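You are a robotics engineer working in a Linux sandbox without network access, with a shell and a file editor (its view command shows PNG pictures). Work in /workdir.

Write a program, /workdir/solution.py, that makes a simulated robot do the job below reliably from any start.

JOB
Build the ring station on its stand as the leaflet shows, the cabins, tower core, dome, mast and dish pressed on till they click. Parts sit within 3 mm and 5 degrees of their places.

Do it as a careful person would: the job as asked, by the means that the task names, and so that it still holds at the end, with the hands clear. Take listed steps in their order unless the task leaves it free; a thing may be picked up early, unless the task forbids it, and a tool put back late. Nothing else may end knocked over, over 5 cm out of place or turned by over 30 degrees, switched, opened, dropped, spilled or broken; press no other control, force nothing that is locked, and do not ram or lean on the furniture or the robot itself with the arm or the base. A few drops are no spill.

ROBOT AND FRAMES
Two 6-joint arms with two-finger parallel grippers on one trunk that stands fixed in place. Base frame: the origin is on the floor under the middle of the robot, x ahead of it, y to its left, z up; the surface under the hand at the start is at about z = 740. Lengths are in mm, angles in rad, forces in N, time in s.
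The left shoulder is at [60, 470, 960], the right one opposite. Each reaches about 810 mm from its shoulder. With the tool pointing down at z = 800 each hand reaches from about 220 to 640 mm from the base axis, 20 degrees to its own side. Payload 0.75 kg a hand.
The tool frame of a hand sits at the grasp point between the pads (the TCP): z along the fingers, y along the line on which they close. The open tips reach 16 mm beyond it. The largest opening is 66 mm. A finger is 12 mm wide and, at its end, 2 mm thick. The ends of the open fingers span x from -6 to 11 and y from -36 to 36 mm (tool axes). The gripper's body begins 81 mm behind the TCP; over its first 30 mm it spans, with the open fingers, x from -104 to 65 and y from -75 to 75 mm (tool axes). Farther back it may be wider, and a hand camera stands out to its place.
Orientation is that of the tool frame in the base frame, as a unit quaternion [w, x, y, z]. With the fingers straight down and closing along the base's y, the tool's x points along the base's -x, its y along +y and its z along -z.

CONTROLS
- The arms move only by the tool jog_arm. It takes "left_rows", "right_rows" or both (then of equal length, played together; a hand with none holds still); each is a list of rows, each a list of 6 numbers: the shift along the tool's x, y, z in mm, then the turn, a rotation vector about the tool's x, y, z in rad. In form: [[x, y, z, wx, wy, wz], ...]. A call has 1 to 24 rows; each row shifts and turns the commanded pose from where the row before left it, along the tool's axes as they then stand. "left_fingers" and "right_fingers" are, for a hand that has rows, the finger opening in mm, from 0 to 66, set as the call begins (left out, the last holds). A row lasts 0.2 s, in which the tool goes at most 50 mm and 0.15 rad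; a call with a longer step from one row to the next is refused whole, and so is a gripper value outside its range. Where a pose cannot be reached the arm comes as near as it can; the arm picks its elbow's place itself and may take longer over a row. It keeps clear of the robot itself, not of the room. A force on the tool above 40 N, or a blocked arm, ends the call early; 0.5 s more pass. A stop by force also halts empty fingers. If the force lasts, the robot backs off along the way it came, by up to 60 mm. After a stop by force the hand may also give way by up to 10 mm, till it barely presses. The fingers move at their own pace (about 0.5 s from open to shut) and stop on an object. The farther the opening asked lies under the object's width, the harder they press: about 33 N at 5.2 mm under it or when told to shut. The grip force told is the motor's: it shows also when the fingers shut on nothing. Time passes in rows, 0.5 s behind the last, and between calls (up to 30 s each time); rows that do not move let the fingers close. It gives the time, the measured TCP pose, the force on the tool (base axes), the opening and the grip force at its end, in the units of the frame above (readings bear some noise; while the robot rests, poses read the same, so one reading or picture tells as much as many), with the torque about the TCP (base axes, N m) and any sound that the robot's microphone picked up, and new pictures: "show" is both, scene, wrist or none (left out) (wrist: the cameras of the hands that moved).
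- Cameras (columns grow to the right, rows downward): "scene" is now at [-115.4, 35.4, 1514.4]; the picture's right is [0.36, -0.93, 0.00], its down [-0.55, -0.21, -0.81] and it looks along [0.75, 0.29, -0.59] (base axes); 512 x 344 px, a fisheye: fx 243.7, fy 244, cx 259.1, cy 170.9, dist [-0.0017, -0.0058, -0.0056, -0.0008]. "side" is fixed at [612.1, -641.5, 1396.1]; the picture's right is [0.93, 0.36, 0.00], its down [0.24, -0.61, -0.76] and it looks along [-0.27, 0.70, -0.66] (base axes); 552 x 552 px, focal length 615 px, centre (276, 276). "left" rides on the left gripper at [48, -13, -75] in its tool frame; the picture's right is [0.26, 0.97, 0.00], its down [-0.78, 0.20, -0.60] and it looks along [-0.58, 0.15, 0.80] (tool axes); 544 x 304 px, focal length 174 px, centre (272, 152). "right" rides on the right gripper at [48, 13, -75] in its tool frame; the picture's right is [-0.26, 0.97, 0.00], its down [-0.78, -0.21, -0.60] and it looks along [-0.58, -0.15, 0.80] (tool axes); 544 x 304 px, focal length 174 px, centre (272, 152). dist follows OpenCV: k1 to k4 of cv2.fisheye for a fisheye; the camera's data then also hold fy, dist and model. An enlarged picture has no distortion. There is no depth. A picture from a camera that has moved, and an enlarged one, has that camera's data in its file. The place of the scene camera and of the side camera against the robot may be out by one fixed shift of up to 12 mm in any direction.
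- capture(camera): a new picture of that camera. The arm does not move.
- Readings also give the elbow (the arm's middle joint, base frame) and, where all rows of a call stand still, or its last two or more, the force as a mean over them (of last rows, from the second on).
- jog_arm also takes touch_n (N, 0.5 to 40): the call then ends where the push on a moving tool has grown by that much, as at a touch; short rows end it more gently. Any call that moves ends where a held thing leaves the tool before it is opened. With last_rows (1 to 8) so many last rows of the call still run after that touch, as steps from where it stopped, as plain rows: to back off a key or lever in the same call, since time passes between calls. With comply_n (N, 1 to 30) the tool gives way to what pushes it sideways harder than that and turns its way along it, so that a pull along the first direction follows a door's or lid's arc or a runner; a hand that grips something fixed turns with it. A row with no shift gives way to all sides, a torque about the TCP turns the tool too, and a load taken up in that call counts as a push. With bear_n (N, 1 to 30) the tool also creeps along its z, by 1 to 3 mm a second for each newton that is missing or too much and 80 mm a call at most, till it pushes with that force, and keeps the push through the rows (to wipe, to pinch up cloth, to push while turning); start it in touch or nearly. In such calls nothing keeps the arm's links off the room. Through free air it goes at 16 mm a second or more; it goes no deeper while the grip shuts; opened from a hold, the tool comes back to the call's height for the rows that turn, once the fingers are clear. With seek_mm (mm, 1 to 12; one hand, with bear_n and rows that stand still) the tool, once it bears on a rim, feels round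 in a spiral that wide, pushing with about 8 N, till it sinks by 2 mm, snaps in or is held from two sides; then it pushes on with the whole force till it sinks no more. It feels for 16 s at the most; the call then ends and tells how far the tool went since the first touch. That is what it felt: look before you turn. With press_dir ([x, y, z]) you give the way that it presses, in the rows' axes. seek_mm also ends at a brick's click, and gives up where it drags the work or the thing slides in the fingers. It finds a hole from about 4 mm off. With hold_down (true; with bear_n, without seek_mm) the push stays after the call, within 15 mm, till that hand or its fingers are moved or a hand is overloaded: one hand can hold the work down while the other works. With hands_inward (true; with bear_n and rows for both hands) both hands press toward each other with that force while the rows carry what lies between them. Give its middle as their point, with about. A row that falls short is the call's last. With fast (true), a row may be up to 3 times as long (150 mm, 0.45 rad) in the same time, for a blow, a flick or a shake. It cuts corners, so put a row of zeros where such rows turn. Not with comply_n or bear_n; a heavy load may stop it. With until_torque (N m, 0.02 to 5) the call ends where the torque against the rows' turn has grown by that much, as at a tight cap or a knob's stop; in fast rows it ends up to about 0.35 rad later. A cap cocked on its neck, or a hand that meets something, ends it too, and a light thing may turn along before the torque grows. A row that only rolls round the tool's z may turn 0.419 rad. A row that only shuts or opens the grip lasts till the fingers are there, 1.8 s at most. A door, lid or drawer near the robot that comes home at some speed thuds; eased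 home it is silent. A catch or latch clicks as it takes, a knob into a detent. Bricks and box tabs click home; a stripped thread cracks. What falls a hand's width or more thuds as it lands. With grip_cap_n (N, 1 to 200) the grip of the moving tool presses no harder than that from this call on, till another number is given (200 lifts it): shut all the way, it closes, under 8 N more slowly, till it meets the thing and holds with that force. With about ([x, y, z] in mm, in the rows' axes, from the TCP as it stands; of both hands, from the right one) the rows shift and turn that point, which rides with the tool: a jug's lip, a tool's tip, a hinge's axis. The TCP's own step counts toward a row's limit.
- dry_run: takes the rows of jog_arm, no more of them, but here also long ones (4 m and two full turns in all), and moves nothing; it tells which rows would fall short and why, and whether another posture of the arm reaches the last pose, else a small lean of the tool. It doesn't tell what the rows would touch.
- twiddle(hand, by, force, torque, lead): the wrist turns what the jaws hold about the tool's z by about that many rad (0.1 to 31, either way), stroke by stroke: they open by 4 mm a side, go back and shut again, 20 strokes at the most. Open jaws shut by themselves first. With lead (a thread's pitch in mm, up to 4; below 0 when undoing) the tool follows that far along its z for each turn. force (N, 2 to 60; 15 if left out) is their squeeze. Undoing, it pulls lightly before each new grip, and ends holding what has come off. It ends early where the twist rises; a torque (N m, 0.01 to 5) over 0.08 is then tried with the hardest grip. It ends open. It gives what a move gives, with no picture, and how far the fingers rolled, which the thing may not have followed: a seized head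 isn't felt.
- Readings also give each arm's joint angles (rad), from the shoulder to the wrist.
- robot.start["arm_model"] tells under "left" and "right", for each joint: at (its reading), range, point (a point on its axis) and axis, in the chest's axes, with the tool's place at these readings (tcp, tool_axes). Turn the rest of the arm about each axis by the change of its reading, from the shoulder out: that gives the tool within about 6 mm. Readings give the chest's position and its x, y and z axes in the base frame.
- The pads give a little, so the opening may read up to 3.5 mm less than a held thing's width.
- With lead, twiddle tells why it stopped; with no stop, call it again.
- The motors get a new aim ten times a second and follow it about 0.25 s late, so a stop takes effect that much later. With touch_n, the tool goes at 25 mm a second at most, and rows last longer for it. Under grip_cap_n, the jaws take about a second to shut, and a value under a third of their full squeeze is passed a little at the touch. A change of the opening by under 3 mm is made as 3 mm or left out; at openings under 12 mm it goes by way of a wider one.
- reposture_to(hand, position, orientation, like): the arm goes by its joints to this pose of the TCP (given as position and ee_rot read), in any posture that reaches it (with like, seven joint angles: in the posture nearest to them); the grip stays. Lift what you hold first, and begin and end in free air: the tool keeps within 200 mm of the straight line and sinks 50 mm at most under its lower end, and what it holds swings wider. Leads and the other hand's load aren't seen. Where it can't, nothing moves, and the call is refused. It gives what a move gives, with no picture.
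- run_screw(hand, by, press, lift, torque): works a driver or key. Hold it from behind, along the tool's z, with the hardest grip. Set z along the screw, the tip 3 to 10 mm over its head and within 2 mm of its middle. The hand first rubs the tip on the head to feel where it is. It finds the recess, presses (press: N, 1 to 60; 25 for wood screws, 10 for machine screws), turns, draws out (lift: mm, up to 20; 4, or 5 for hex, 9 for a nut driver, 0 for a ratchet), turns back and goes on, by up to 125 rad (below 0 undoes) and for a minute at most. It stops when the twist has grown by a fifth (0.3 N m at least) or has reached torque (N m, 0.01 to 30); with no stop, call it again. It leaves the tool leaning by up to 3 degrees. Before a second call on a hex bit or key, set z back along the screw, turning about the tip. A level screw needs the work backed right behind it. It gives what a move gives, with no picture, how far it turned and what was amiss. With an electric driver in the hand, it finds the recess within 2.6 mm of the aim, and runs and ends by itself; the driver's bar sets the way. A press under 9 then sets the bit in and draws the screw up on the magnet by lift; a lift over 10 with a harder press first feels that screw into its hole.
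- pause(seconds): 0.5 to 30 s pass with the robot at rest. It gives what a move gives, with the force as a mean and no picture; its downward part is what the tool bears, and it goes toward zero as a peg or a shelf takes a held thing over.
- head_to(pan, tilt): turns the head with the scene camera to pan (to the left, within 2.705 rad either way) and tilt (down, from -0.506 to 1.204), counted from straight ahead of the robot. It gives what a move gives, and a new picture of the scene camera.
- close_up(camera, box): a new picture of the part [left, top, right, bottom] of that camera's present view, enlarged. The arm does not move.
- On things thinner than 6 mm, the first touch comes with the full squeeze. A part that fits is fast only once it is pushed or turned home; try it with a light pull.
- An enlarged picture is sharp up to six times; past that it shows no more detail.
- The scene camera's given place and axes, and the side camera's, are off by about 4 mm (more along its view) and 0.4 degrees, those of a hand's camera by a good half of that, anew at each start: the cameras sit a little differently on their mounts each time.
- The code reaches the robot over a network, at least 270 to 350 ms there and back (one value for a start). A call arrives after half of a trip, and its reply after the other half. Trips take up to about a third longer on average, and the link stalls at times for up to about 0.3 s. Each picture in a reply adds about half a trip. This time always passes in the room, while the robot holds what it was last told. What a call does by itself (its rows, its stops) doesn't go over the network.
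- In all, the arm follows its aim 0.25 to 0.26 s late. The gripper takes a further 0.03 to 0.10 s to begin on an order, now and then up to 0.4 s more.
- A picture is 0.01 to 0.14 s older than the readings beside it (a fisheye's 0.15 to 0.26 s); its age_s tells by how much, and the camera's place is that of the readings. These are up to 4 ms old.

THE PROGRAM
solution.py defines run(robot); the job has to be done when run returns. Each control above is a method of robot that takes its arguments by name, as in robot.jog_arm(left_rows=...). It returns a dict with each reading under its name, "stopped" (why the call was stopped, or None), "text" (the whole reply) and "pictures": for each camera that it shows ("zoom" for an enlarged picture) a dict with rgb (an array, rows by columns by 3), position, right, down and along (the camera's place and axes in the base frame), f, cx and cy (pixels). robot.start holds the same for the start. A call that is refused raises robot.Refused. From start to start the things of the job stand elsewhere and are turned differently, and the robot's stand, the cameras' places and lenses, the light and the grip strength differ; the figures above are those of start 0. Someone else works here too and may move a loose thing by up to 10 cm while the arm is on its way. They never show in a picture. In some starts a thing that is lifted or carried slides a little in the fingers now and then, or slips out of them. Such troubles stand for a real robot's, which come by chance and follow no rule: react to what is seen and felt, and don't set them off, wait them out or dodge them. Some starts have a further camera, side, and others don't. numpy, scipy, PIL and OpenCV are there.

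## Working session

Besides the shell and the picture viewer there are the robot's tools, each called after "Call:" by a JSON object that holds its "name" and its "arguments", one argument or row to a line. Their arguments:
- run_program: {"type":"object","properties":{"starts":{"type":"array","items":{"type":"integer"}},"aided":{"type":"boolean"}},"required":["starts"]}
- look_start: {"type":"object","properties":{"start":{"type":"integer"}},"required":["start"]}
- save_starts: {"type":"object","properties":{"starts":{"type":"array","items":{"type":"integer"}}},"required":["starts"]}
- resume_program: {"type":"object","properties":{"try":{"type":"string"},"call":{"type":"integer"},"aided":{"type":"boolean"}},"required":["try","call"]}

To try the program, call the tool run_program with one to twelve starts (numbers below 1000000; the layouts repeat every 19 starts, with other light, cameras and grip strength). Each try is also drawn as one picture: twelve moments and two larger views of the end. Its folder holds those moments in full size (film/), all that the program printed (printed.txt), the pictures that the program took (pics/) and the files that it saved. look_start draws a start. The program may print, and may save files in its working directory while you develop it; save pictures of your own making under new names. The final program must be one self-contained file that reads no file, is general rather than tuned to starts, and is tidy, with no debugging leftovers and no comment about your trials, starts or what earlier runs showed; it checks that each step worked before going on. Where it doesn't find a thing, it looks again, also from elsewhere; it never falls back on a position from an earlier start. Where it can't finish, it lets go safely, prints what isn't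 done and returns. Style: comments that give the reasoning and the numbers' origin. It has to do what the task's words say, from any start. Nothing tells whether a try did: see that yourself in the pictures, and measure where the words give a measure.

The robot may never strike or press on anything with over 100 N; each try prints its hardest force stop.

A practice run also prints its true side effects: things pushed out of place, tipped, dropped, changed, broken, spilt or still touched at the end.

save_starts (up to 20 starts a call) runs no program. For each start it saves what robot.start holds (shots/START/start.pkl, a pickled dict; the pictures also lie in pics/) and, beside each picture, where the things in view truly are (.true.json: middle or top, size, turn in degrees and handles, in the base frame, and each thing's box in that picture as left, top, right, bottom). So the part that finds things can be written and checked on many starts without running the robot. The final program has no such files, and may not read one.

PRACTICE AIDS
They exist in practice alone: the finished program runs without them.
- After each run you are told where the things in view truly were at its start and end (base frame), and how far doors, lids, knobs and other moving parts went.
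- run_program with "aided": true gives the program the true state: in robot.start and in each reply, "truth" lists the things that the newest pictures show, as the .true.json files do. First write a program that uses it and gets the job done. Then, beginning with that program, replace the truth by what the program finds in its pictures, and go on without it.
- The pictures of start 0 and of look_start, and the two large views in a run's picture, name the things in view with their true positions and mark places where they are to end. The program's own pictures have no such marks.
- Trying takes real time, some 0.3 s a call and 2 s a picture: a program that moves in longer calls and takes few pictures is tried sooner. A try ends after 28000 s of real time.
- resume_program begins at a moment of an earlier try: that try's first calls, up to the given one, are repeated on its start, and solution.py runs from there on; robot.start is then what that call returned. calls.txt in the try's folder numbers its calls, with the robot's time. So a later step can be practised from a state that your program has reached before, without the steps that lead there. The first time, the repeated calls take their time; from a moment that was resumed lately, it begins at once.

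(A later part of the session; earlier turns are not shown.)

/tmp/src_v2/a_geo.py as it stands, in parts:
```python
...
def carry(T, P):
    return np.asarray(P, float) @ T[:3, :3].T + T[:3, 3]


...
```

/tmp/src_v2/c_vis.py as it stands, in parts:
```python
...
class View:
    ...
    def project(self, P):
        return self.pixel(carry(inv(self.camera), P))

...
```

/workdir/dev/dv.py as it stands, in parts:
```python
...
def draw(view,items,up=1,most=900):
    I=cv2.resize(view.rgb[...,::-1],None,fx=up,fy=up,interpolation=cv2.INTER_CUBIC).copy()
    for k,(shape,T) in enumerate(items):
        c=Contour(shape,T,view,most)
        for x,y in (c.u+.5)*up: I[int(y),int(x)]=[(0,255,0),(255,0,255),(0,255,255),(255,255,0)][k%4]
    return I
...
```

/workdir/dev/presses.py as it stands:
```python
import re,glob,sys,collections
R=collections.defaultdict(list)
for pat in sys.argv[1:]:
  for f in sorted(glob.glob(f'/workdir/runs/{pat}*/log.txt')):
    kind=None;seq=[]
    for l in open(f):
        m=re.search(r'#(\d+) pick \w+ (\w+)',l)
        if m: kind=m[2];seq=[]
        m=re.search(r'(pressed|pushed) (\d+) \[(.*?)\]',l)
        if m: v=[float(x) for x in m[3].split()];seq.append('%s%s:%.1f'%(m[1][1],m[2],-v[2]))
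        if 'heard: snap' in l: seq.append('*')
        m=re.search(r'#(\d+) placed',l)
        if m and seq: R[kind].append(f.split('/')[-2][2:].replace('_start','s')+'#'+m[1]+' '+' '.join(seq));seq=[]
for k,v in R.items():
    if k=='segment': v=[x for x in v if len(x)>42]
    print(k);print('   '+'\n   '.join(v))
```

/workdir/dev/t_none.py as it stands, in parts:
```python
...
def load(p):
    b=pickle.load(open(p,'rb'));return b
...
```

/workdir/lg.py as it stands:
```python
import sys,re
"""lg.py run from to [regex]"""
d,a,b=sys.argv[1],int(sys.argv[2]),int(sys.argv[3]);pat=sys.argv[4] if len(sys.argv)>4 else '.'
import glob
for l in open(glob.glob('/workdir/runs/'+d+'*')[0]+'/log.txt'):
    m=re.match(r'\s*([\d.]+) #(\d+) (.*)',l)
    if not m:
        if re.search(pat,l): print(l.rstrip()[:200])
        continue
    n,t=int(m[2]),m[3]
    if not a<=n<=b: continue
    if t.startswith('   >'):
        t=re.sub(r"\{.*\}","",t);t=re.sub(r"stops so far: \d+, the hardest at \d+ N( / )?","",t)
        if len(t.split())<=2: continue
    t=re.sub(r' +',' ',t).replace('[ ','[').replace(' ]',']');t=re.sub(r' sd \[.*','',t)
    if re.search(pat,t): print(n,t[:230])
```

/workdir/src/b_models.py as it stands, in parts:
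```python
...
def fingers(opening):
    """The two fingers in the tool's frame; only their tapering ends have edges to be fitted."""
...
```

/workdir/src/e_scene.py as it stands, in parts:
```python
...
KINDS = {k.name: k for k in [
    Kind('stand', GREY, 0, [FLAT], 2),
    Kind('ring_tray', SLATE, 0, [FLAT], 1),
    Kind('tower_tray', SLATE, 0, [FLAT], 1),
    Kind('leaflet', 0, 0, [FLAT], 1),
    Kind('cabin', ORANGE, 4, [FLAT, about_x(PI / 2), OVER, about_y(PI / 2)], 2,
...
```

Call:
{"name": "run_program", "arguments": {
  "starts": [6,7,9,4,2,3],
  "aided": true
}}

```text
start 6: the program ran to its end; ended at 1354 s after 893 calls; force stops 0; side effects: none; picture: runs/026_start6/film.png
truly, at the start (base frame, mm): station stand middle [420.0, -66.0, 773.0], turned -179.0 degrees; ring segment middle [550.0, 226.0, 750.0], turned -90.0 degrees; cabin middle [546.0, 112.0, 754.0], turned -90.0 degrees; ring segment middle [492.0, 226.0, 750.0], turned -90.0 degrees; cabin middle [475.0, 96.0, 754.0], turned 79.0 degrees; ring segment middle [434.0, 226.0, 750.0], turned -90.0 degrees; cabin middle [418.0, 112.0, 754.0], turned -90.0 degrees; ring segment middle [376.0, 226.0, 750.0], turned -90.0 degrees; cabin middle [354.0, 112.0, 754.0], turned -90.0 degrees; deck ring middle [472.0, -332.0, 750.0], turned -90.0 degrees; solar panel middle [546.0, -245.0, 785.0], turned -90.0 degrees; solar panel middle [546.0, -335.0, 785.0], turned -90.0 degrees; tower core middle [481.0, -210.0, 759.0], turned -18.0 degrees; dome middle [400.0, -248.0, 756.0], turned -9.0 degrees; mast middle [564.0, -173.0, 746.0], turned 88.0 degrees; radar dish middle [347.0, -326.0, 754.0], turned 91.0 degrees
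truly, at the end (base frame, mm): station stand middle [420.0, -66.0, 773.0], turned -179.0 degrees; ring segment middle [470.0, -14.0, 793.0], turned -44.0 degrees; cabin middle [500.0, -64.0, 807.0], turned -178.0 degrees; ring segment middle [368.0, -16.0, 793.0], turned 46.0 degrees; cabin middle [422.0, -146.0, 807.0], turned -89.0 degrees; ring segment middle [371.0, -118.0, 793.0], turned 136.0 degrees; cabin middle [419.0, 14.0, 807.0], turned 91.0 degrees; ring segment middle [473.0, -116.0, 793.0], turned -134.0 degrees; cabin middle [340.0, -68.0, 807.0], turned 1.0 degrees; deck ring middle [421.0, -66.0, 837.0], turned -156.0 degrees; solar panel middle [373.0, -67.0, 827.0], turned -178.0 degrees; solar panel middle [468.0, -65.0, 827.0], turned 2.0 degrees; tower core middle [420.0, -66.0, 820.0], turned -58.0 degrees; dome middle [420.0, -66.0, 854.0], turned -161.0 degrees; mast middle [420.0, -66.0, 877.0], turned 136.0 degrees; radar dish middle [420.0, -66.0, 900.0], turned 14.0 degrees
[]

start 7: the program ran to its end; ended at 1399 s after 884 calls; force stops 0; side effects: none; picture: runs/026_start7/film.png
truly, at the start (base frame, mm): station stand middle [497.0, -64.0, 773.0], turned 172.0 degrees; ring segment middle [714.0, 265.0, 745.0], turned 50.0 degrees; cabin middle [596.0, 112.0, 754.0], turned -90.0 degrees; ring segment middle [581.0, 256.0, 750.0], turned 21.0 degrees; cabin middle [505.0, 92.0, 754.0], turned -93.0 degrees; ring segment middle [484.0, 226.0, 750.0], turned -90.0 degrees; cabin middle [556.0, 175.0, 754.0], turned -131.0 degrees; ring segment middle [426.0, 226.0, 750.0], turned -90.0 degrees; cabin middle [404.0, 112.0, 754.0], turned -90.0 degrees; deck ring middle [541.0, -303.0, 750.0],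 turned -73.0 degrees; solar panel middle [596.0, -245.0, 785.0], turned -90.0 degrees; solar panel middle [596.0, -335.0, 785.0], turned -90.0 degrees; tower core middle [548.0, -232.0, 760.0], turned 22.0 degrees; dome middle [435.0, -210.0, 756.0], turned 72.0 degrees; mast middle [620.0, -182.0, 751.0], turned 130.0 degrees; radar dish middle [360.0, -266.0, 749.0], turned -156.0 degrees
truly, at the end (base frame, mm): station stand middle [498.0, -62.0, 773.0], turned 175.0 degrees; ring segment middle [544.0, -118.0, 793.0], turned -140.0 degrees; cabin middle [505.0, 17.0, 807.0], turned -96.0 degrees; ring segment middle [554.0, -16.0, 793.0], turned -50.0 degrees; cabin middle [577.0, -70.0, 807.0], turned -5.0 degrees; ring segment middle [452.0, -6.0, 793.0], turned 40.0 degrees; cabin middle [418.0, -55.0, 807.0], turned 175.0 degrees; ring segment middle [442.0, -108.0, 793.0], turned 130.0 degrees; cabin middle [490.0, -142.0, 807.0], turned -96.0 degrees; deck ring middle [498.0, -62.0, 837.0], turned -42.0 degrees; solar panel middle [545.0, -68.0, 827.0], turned -5.0 degrees; solar panel middle [450.0, -57.0, 827.0], turned 175.0 degrees; tower core middle [498.0, -62.0, 820.0], turned 157.0 degrees; dome middle [498.0, -62.0, 854.0], turned 31.0 degrees; mast middle [498.0, -62.0, 877.0], turned -89.0 degrees; radar dish middle [498.0, -62.0, 900.0], turned 52.0 degrees
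[]

start 9: the program ran to its end; ended at 1366 s after 871 calls; force stops 0; side effects: none; picture: runs/026_start9/film.png
truly, at the start (base frame, mm): station stand middle [423.0, -66.0, 773.0], turned -10.0 degrees; ring segment middle [634.0, 172.0, 745.0], turned 103.0 degrees; cabin middle [489.0, 126.0, 754.0], turned -91.0 degrees; ring segment middle [437.0, 241.0, 750.0], turned -91.0 degrees; cabin middle [425.0, 127.0, 754.0], turned -91.0 degrees; ring segment middle [379.0, 242.0, 750.0], turned -91.0 degrees; cabin middle [361.0, 128.0, 754.0], turned -91.0 degrees; ring segment middle [357.0, 347.0, 745.0], turned 169.0 degrees; cabin middle [276.0, 198.0, 754.0], turned -165.0 degrees; deck ring middle [433.0, -330.0, 750.0], turned -116.0 degrees; solar panel middle [496.0, -245.0, 785.0], turned -90.0 degrees; solar panel middle [496.0, -335.0, 785.0], turned -90.0 degrees; tower core middle [450.0, -236.0, 759.0], turned 157.0 degrees; dome middle [371.0, -224.0, 756.0], turned 138.0 degrees; mast middle [316.0, -221.0, 751.0], turned -13.0 degrees; radar dish middle [308.0, -344.0, 754.0], turned 180.0 degrees
truly, at the end (base frame, mm): station stand middle [423.0, -67.0, 773.0], turned -10.0 degrees; ring segment middle [364.0, -108.0, 793.0], turned 125.0 degrees; cabin middle [409.0, -145.0, 807.0], turned 80.0 degrees; ring segment middle [382.0, -7.0, 793.0], turned 35.0 degrees; cabin middle [437.0, 12.0, 807.0], turned 80.0 degrees; ring segment middle [482.0, -25.0, 793.0], turned -55.0 degrees; cabin middle [344.0, -53.0, 807.0], turned -9.0 degrees; ring segment middle [465.0, -126.0, 793.0], turned -145.0 degrees; cabin middle [502.0, -80.0, 807.0], turned 170.0 degrees; deck ring middle [423.0, -67.0,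 837.0], turned 160.0 degrees; solar panel middle [376.0, -57.0, 827.0], turned 170.0 degrees; solar panel middle [471.0, -74.0, 827.0], turned -10.0 degrees; tower core middle [423.0, -67.0, 820.0], turned -41.0 degrees; dome middle [423.0, -67.0, 854.0], turned 6.0 degrees; mast middle [423.0, -67.0, 877.0], turned -56.0 degrees; radar dish middle [423.0, -67.0, 900.0], turned 99.0 degrees
[]

start 4: the program ran to its end; ended at 1266 s after 824 calls; force stops 0; side effects: none; picture: runs/026_start4/film.png
truly, at the start (base frame, mm): station stand middle [402.0, -166.0, 773.0], turned 171.0 degrees; ring segment middle [590.0, 152.0, 745.0], turned -79.0 degrees; cabin middle [484.0, 9.0, 754.0], turned -92.0 degrees; ring segment middle [434.0, 125.0, 750.0], turned -92.0 degrees; cabin middle [420.0, 11.0, 754.0], turned -92.0 degrees; ring segment middle [376.0, 127.0, 750.0], turned -92.0 degrees; cabin middle [349.0, 32.0, 754.0], turned -47.0 degrees; ring segment middle [302.0, 142.0, 750.0], turned 102.0 degrees; cabin middle [292.0, 15.0, 754.0], turned -92.0 degrees; deck ring middle [412.0, -433.0, 750.0], turned -90.0 degrees; solar panel middle [487.0, -347.0, 785.0], turned -90.0 degrees; solar panel middle [486.0, -437.0, 785.0], turned -90.0 degrees; tower core middle [444.0, -365.0, 759.0], turned -23.0 degrees; dome middle [356.0, -338.0, 756.0], turned 3.0 degrees; mast middle [360.0, -378.0, 751.0], turned 152.0 degrees; radar dish middle [312.0, -479.0, 754.0], turned 80.0 degrees
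truly, at the end (base frame, mm): station stand middle [401.0, -166.0, 773.0], turned 170.0 degrees; ring segment middle [360.0, -107.0, 793.0], turned 35.0 degrees; cabin middle [323.0, -152.0, 807.0], turned 171.0 degrees; ring segment middle [443.0, -225.0, 793.0], turned -145.0 degrees; cabin middle [388.0, -245.0, 807.0], turned 80.0 degrees; ring segment middle [461.0, -125.0, 793.0], turned -55.0 degrees; cabin middle [415.0, -87.0, 807.0], turned 80.0 degrees; ring segment middle [342.0, -207.0, 793.0], turned 125.0 degrees; cabin middle [480.0, -180.0, 807.0], turned 170.0 degrees; deck ring middle [401.0, -166.0, 837.0], turned -62.0 degrees; solar panel middle [355.0, -156.0, 827.0], turned -10.0 degrees; solar panel middle [449.0, -176.0, 827.0], turned -10.0 degrees; tower core middle [401.0, -166.0, 820.0], turned -13.0 degrees; dome middle [401.0, -166.0, 854.0], turned -128.0 degrees; mast middle [401.0, -166.0, 877.0], turned -55.0 degrees; radar dish middle [401.0, -166.0, 900.0], turned 92.0 degrees
[]

start 2: the program ran to its end; ended at 1386 s after 862 calls; force stops 0; side effects: none; picture: runs/026_start2/film.png
truly, at the start (base frame, mm): station stand middle [506.0, -56.0, 773.0], turned -89.0 degrees; ring segment middle [665.0, 270.0, 745.0], turned 109.0 degrees; cabin middle [588.0, 127.0, 754.0], turned -90.0 degrees; ring segment middle [534.0, 241.0, 750.0], turned -90.0 degrees; cabin middle [524.0, 127.0, 754.0], turned -90.0 degrees; ring segment middle [476.0, 241.0, 750.0], turned -90.0 degrees; cabin middle [458.0, 145.0, 754.0], turned 95.0 degrees; ring segment middle [418.0, 240.0, 750.0], turned -90.0 degrees; cabin middle [383.0, 129.0, 754.0], turned -10.0 degrees; deck ring middle [515.0, -299.0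, 750.0], turned 138.0 degrees; solar panel middle [596.0, -239.0, 785.0], turned -93.0 degrees; solar panel middle [591.0, -329.0, 785.0], turned -93.0 degrees; tower core middle [501.0, -207.0, 759.0], turned -123.0 degrees; dome middle [431.0, -216.0, 756.0], turned -93.0 degrees; mast middle [449.0, -329.0, 751.0], turned -76.0 degrees; radar dish middle [393.0, -337.0, 754.0], turned -8.0 degrees
truly, at the end (base frame, mm): station stand middle [506.0, -56.0, 773.0], turned -90.0 degrees; ring segment middle [557.0, -107.0, 793.0], turned -135.0 degrees; cabin middle [505.0, 24.0, 807.0], turned -90.0 degrees; ring segment middle [556.0, -4.0, 793.0], turned -45.0 degrees; cabin middle [586.0, -55.0, 807.0], turned -179.0 degrees; ring segment middle [454.0, -5.0, 793.0], turned 46.0 degrees; cabin middle [506.0, -136.0, 807.0], turned 91.0 degrees; ring segment middle [455.0, -107.0, 793.0], turned 135.0 degrees; cabin middle [426.0, -56.0, 807.0], turned -180.0 degrees; deck ring middle [505.0, -56.0, 837.0], turned 31.0 degrees; solar panel middle [507.0, -8.0, 827.0], turned -89.0 degrees; solar panel middle [506.0, -104.0, 827.0], turned -90.0 degrees; tower core middle [506.0, -56.0, 820.0], turned -64.0 degrees; dome middle [506.0, -56.0, 854.0], turned 179.0 degrees; mast middle [506.0, -56.0, 877.0], turned -91.0 degrees; radar dish middle [506.0, -56.0, 900.0], turned -145.0 degrees
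[]

start 3: the program ran to its end; ended at 1589 s after 1025 calls; force stops 0; side effects: none; picture: runs/026_start3/film.png
truly, at the start (base frame, mm): station stand middle [368.0, -16.0, 773.0], turned 78.0 degrees; ring segment middle [578.0, 302.0, 745.0], turned -76.0 degrees; cabin middle [496.0, 162.0, 754.0], turned -90.0 degrees; ring segment middle [464.0, 290.0, 750.0], turned -72.0 degrees; cabin middle [432.0, 162.0, 754.0], turned -90.0 degrees; ring segment middle [384.0, 276.0, 750.0], turned -90.0 degrees; cabin middle [368.0, 162.0, 754.0], turned -90.0 degrees; ring segment middle [307.0, 314.0, 750.0], turned 49.0 degrees; cabin middle [304.0, 162.0, 754.0], turned -90.0 degrees; deck ring middle [420.0, -273.0, 750.0], turned -73.0 degrees; solar panel middle [491.0, -205.0, 785.0], turned -87.0 degrees; solar panel middle [496.0, -295.0, 785.0], turned -87.0 degrees; tower core middle [383.0, -185.0, 759.0], turned 61.0 degrees; dome middle [300.0, -340.0, 756.0], turned -66.0 degrees; mast middle [418.0, -217.0, 751.0], turned -139.0 degrees; radar dish middle [355.0, -272.0, 754.0], turned -73.0 degrees
truly, at the end (base frame, mm): station stand middle [352.0, -32.0, 773.0], turned 89.0 degrees; ring segment middle [404.0, 19.0, 793.0], turned -46.0 degrees; cabin middle [353.0, 48.0, 807.0], turned -91.0 degrees; ring segment middle [403.0, -84.0, 793.0], turned -136.0 degrees; cabin middle [351.0, -112.0, 807.0], turned -90.0 degrees; ring segment middle [300.0, -83.0, 793.0], turned 134.0 degrees; cabin middle [432.0, -33.0, 807.0], turned 0.0 degrees; ring segment middle [302.0, 20.0, 793.0], turned 44.0 degrees; cabin middle [272.0, -31.0, 807.0], turned 1.0 degrees; deck ring middle [352.0, -33.0, 837.0],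 turned -32.0 degrees; solar panel middle [350.0, -80.0, 827.0], turned -91.0 degrees; solar panel middle [363.0, 8.0, 790.0], turned -98.0 degrees; tower core middle [352.0, -32.0, 820.0], turned -86.0 degrees; dome middle [352.0, -32.0, 854.0], turned 171.0 degrees; mast middle [352.0, -32.0, 877.0], turned -46.0 degrees; radar dish middle [352.0, -32.0, 900.0], turned -164.0 degrees
['1 panel not fitted']
```

```bash
cd /workdir; python3 lg.py 026_start3 80 1030 '^(pick|TROUBLE|set down|placed (panel|mast)| ?>.*(pop|thud|stop))' | cut -c1-150 | head -60; python3 dev/presses.py 026 | cut -c1-150 | awk '/^[a-z]/{k=$1;print} length($0)>62||k=="panel"{print}'
```

```text
88 pick left segment cost 0.9 lean 14 width 17 skew [0. 0. 0.] [464.63 295.3 746.8] 
128 pick left segment cost 1.3 lean 14 width 17 skew [0. 0. 0.] [580.6 292.87 741.54] 
168 pick left segment cost 5.3 lean 7 width 17 skew [0. 0. 0.] [379.49 305.28 746.15] 
208 pick right segment cost 3.1 lean 7 width 17 skew [0. 0. 0.] [333.26 59.16 789.78] 
252 pick left segment cost 1.3 lean 15 width 17 skew [0. 0. 0.] [302.09 329.32 746.95] 
303 pick left cabin cost 0.7 lean 7 width 19.7 skew [0. 0. 0.] [488.98 164.31 748.98] 
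361 pick left cabin cost 1.6 lean 35 width 19.7 skew [0. 0. 0.] [358.33 162.75 750.1] 
400 pick left cabin cost 1.7 lean 26 width 41.5 skew [0. 0. 0.] [425.56 161.04 749.03] 
439 pick left cabin cost 7.6 lean 20 width 19.7 skew [0. 0. 0.] [295.62 162.25 749.41] relay
454 set down cabin [-0.77 1.18 0.36 0.15 -0.01 0.05]
460 pick left cabin cost 2.3 lean 23 width 41.5 skew [0. 0. 0.] [470.98 201.4 749.23] 
500 pick right core cost 6.4 lean 28 width 28 skew [0. 0. 0.] [368.99 -178.48 752.52] 
558 pick right deck cost 0.7 lean 6 width 50 skew [0. 0. 0.] [415.71 -272.28 746.47] 
605 pick right dome cost 3.1 lean 21 width 34 skew [0. 0. 0.] [294.23 -340.27 747.99] 
645 pick right mast cost 13.2 lean 8 width 9.6 skew [34.19 0. 3.59] [416.14 -218.42 747.05] 
657 TROUBLE the mast was not caught
679 pick right mast cost 16.5 lean 15 width 9.6 skew [17.09 0. 1.8] [411.79 -213.47 746.64] relay
698 set down mast [1.41 0.59 0.11 -0.03 -0.22 0.15]
704 pick right mast cost 4.9 lean 42 width 9.6 skew [0. 0. 0.] [388.2 -243.11 749.09] 
741 placed mast clicked match 0.80 n 201 [0.2 -0.52 0.35 0.64 -0.24 -0.3] true [0. 0. -0.5] t 0
745 pick right dish cost 0.6 lean 14 width 36 skew [0. 0. 0.] [350.22 -270.41 755.55] 
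780 pick right panel cost 0.6 lean 14 width 3 skew [0. 0. 0.] [486.58 -202.24 806.77] 
817 placed panel match 0.74 n 336 [0.35 -1.22 -1.19 -0.54 -0.62 0.36] true [-0. -0.1 1.] t 0
821 pick right panel cost 1.3 lean 15 width 3 skew [0. 0. 0.] [489.97 -283.15 812.61] 
889 placed panel match 0.42 n 459 [-0.11 2.53 4.8 -4.66 0.74 3.16] true [1. -7. -36.] t 28
889 TROUBLE the panel is not in its place
907 placed panel match 0.65 n 810 [-0.52 0.37 -0.68 -1.58 0.84 -0.49] true [-1.5 -0. 1.] t 3
911 pick right panel cost 0.6 lean 8 width 3 skew [0. 0. 0.] [424.75 -150.36 802.21] 
923 TROUBLE the panel slipped out
941 placed panel match 0.70 n 786 [0.17 1.14 -0.97 -0.66 -0.05 2.05] true [-1.5 -0. 1.] t 3
945 pick right panel cost 0.7 lean 8 width 3 skew [0. 0. 0.] [405.4 -151.59 802.08] 
955 TROUBLE the panel slipped out
973 placed panel match 0.68 n 788 [0.26 1.07 -1.18 -0.54 -0.12 1.62] true [-1.5 -0. 1.] t 3
977 pick right panel cost 0.7 lean 8 width 3 skew [0. 0. 0.] [422.6 -150.73 802.2] 
988 TROUBLE the panel slipped out
1006 placed panel match 0.68 n 782 [0.07 0.64 -0.59 -1.11 0.1 2.27] true [-1.5 -0. 1.] t 3
1010 pick right panel cost 0.6 lean 8 width 3 skew [0. 0. 0.] [409.01 -151.49 802.1] 
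1022 TROUBLE the panel slipped out
segment
cabin
   6s3#357 u3:9.1 u6:9.1 u3:4.2 r8:1.9 r12:0.3 r16:-2.6 * r20:-5.8
core
deck
dome
mast
dish
panel
panel
   6s2#811 r4:-4.2
   6s2#849 r4:0.3
   6s3#817 u3:4.7 r4:-1.0
   6s3#889 u5:8.6 u10:8.4 r4:3.5
   6s4#751 r4:0.7
   6s4#793 u3:7.3 u5:4.6 u10:2.9 r4:2.7
   6s4#810 r5:0.6 r10:0.6
   6s6#801 u3:7.1 r4:1.4
   6s6#880 u3:8.2 u5:-0.6 r4:-0.7
   6s7#833 u3:7.9 r4:0.8
   6s7#870 u3:10.1 u6:2.2 r4:0.6
   6s9#813 r4:1.5
   6s9#858 u5:3.0 u10:3.0 r4:3.1
```

```bash
cd /workdir; python3 lg.py 026_start3 817 925 '^(?!reposture|jog|close_up)' | cut -c1-150; python3 lg.py 026_start3 80 820 '^(placed|station match)' | awk '{print $1,$2,$3,$4,$5,$6,$7,$8,$9,$10,$11,$12,$13}' | awk '$2=="station"{gsub(/[\[\]]/,"");if($7*$7+$8*$8>6||$12*$12>2)print}'
```

```text
817 station match 0.80 n 238 [0.23 -0.28 -0.55 0.02 0.12 0.]
817 placed panel match 0.74 n 336 [0.35 -1.22 -1.19 -0.54 -0.62 0.36] true [-0. -0.1 1.] t 0
817 == checkpoint panel 14 cpu 76
821 inspect panel match 0.99 n 455 [-1.82 1.06 -0.55] tilt 4.8
821 pick right panel cost 1.3 lean 15 width 3 skew [0. 0. 0.] [489.97 -283.15 812.61] 
824 second match 0.78 n 304 [2.63 -0.55 -0.06]
828 at grasp [0.28 0.34 0.4 -0.61 -0.14 0.23] [-1.4 -0.7 0.7]
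829 gripped 2.0
831 tray match 0.67 n 294 [-0.91 0.21 -0.13 0.07 -0.38 -0.33]
834 held match 0.77 n 108 [0.24 -0.29 -0.29 -0.14 -0.49 0.56] true [-0.6 0.2 1.6] t 0
835 station match 0.63 n 167 [-0.19 -0.29 0.26 -0.01 -0.02 0.02]
841 held match 0.65 n 127 [1.76 1.98 0.62 -1.49 1.38 -0.3] true [-0.8 -1.3 0.9] t 0
841 station match 0.74 n 155 [0.31 -0.56 -0.48 -0.08 0.08 -0.03]
841 miss [-1.68 -1.71 -2.27 -1.41 1.86 0.21]
845 held match 0.68 n 125 [0.57 0.03 3.53 -0.45 1.56 0.22] true [-1.7 -1.9 0.8] t 2
845 station match 0.77 n 157 [0.32 -0.4 -0.36 -0.01 0.14 0.04]
845 miss [-0.76 -1.11 2.85 -1.76 1.02 0.55]
849 held match 0.53 n 129 [0. -0.48 -0.71 -2.23 -0.15 6.47] true [-0.7 -1.8 4.5] t 4
849 station match 0.82 n 158 [0.41 -0.24 -0.33 0.05 0.07 -0.02]
849 miss [1.08 0.44 -0.35 0.35 0.79 6.76]
853 lined up [1.12 1.29 -0.29 -0.02 -0.14 -0.09] true [-0.4 -3. 3.3] t 4
854 lowered 13.0 [-0.11 -0.17 -13.94 -0.34 0.1 0.01] [1.6 2. 3.9]
855 lowered 10.5 [0.08 0.26 -11.34 -0.25 0.04 0.06] [-1.5 -1.9 2.]
856 lowered 7.5 [-0.34 -0.32 -8.76 -0.19 -0. 0.06] [-9.6 -14.3 0.7]
857 lowered 4.0 [-0.88 -1.18 -8.55 -0.56 -0.07 0.28] [-7. -10.8 3.]
858 lowered 0.5 [-0.9 -1.31 -8.53 -0.55 -0.08 0.27] [-7.4 -10.5 7.2]
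859 pushed 5 [-0.63 -1.45 -8.55 -0.53 -0.12 0.29] [-3.3 -4.6 8.6]
860 pushed 10 [-0.46 -1.44 -8.45 -0.46 -0.05 0.22] [1.3 1.4 14.7]
866 held match 0.55 n 143 [2. 1.97 1.14 -1.14 1.68 -0.84] true [-0.7 -3.5 0.9] t 4
866 station match 0.75 n 151 [0.25 -0.33 -0.12 0.08 0.07 0.06]
866 miss [-1.55 -2.38 0.74 -1.59 1.69 -0.32]
870 held match 0.61 n 199 [20.67 -2.96 0.63 4.54 21.28 1.06] true [-1.9 -3.6 4.3] t 7
870 station match 0.79 n 163 [0.4 -0.29 -0.14 0.08 0.16 -0.01]
870 miss [3.6 -17.56 0.01 -21.19 -2.82 1.61]
874 held match 0.52 n 47 [-22.24 -10.04 -10.36 2.33 -14.14 6.79] true [3.1 -2.7 5.5] t 20
874 station match 0.21 n 202 [-3.64 1.22 -3. 0.7 -0.08 2.83]
874 miss [31.56 26.05 5.47 8.64 0.08 5.9]
878 held match 0.77 n 205 [10.79 -4.43 -7.45 3.12 17.56 -6.86] true [14.4 8.9 5.3] t 12
878 station match 0.45 n 124 [-4.91 4.44 0.02 0.12 0.16 -4.34]
878 miss [5.29 -11.05 -8.77 -17.75 -3.72 -7.88]
882 lined up [18.29 25.99 7.88 -5.73 2.36 -1.13] true [21.3 15.3 -14.4] t 16
883 lowered 4.0 [2. 0.29 -4.53 -3.87 1.75 -1.28] [-0.9 -1.6 0.8]
884 lowered 0.5 [0.53 0.21 -0.93 -3.56 1.97 -1.05] [-0.9 -1.4 2.8]
885 pressed 4 [6.57 8.92 -3.45 -1.7 0.66 -0.79] [1.9 3.3 -2.1]
886 relaxed [7.64 11.09 -4.21 -1.25 0.38 -0.68] [2.9 4.3 -5.7] true [27.7 24.5 -17.2] t 15
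889 station match 0.13 n 276 [-5.22 2.38 1.68 -0.23 0.22 -0.31]
889 placed panel match 0.42 n 459 [-0.11 2.53 4.8 -4.66 0.74 3.16] true [1. -7. -36.] t 28
889 TROUBLE the panel is not in its place
902 station match 0.71 n 304 [-0.97 -0.26 -0.15 0.03 0.25 0.08]
907 station match 0.59 n 320 [0.33 0.32 -0.36 -0.03 -0.09 -0.08]
907 placed panel match 0.65 n 810 [-0.52 0.37 -0.68 -1.58 0.84 -0.49] true [-1.5 -0. 1.] t 3
907 placed dish clicked match 0.62 n 378 [0.27 -0.34 -0.36 -0.43 0.59 0.68] true [-1.5 -0. 1.] t 3
907 placed cabin clicked match 0.60 n 613 [0.29 -0.5 0.22 -1.5 -0.13 1.13] true [-1.5 -0. 1.] t 3
907 placed cabin clicked match 0.56 n 526 [-0.2 -0.24 0.2 -0.86 0.55 0.62] true [-1.5 -0. 1.] t 3
907 placed cabin clicked match 0.55 n 302 [-0.24 -0.55 0.12 -1.55 1.99 -0.64] true [-1.5 -0. 1.] t 3
907 placed cabin clicked match 0.55 n 406 [-0.31 -0.4 0.01 -0.53 1.72 -0.16] true [-1.5 -0. 1.] t 3
907 placed segment match 0.85 n 459 [-0.26 -0.34 0.12 -0.08 1.09 -0.19] true [-1.5 -0. 1.] t 3
907 placed segment match 0.82 n 282 [0.28 0.65 -0.19 0.68 -1.62 0.37] true [-1.5 -0. 1.] t 3
907 placed segment match 0.81 n 522 [-0.1 0.06 0.32 0.08 -1.23 -0.02] true [-1.5 -0. 1.] t 3
907 placed segment match 0.81 n 315 [0.01 0.4 0.19 0.14 -0.31 0.16] true [-1.5 -0. 1.] t 3
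907 == checkpoint panel 14 cpu 88
911 inspect panel match 0.92 n 456 [-8.2 -1.11 0.26] tilt 4.9
911 pick right panel cost 0.6 lean 8 width 3 skew [0. 0. 0.] [424.75 -150.36 802.21] 
915 second match 0.92 n 281 [1.36 -0.34 -0.05]
921 at grasp [0.01 0.58 1.63 0.13 -0.43 -0.02] [-8. -5.8 1.4]
922 gripped 0.0
923 TROUBLE the panel slipped out
```

```bash
cd /workdir; cat > dev/t_panel3.py <<'E'
from dv import *
import glob,b_models as B
from e_scene import *
os.chdir('/workdir');o=[]
for f in sys.argv[1:]:
    v,items=pickle.load(open(f'runs/{f}.pkl','rb'));S,T=items[-1] if 'station' in f else items[0]
    v.cover=v.cover[:len(fingers(2).tris)].astype(float)
    I=draw(v,[(S,T)],3,1200);u=v.project(carry(T,KINDS['panel'].skin))*3;x=int(np.median(u[:,0]));x=min(max(x,230),I.shape[1]-230)
    o.append(I[:,x-230:x+230])
cv2.imwrite('/tmp/m.png',np.hstack(o))
E
python3 dev/t_panel3.py 026_start3/dbg/0841_station 026_start3/dbg/0849_station  $(ls runs/026_start6/dbg/07[89]*_station.pkl runs/026_start9/dbg/08[34]*_station.pkl | sed 's/runs.//;s/.pkl//' | sed -n '2p;$p'); sed -n '/^def doubt/,/^class/p' src/a_geo.py
```

```text
def doubt(T, mm, degrees, axes=EYE):
    """The covariance of a nudge of T, from standard deviations along and about the given axes."""
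    R = np.kron(np.eye(2), T[:3, :3].T @ axes)
    return R @ np.diag(np.r_[np.ones(3) * mm, np.ones(3) * rad(degrees)] ** 2) @ R.T


def doubt_from(T, source, mm, degrees):
    """The covariance of a nudge of T that comes from shifts of the pose source and turns about it."""
    X = inv(T) @ source
    A = np.kron(np.eye(2), X[:3, :3])
    A[:3, 3:] = np.cross(X[:3, 3], X[:3, :3].T).T
    return A @ doubt(pose(), mm, degrees) @ A.T


# ---------------------------------------------------------------------------------------------
# Solids
# ---------------------------------------------------------------------------------------------

class Shape:
```

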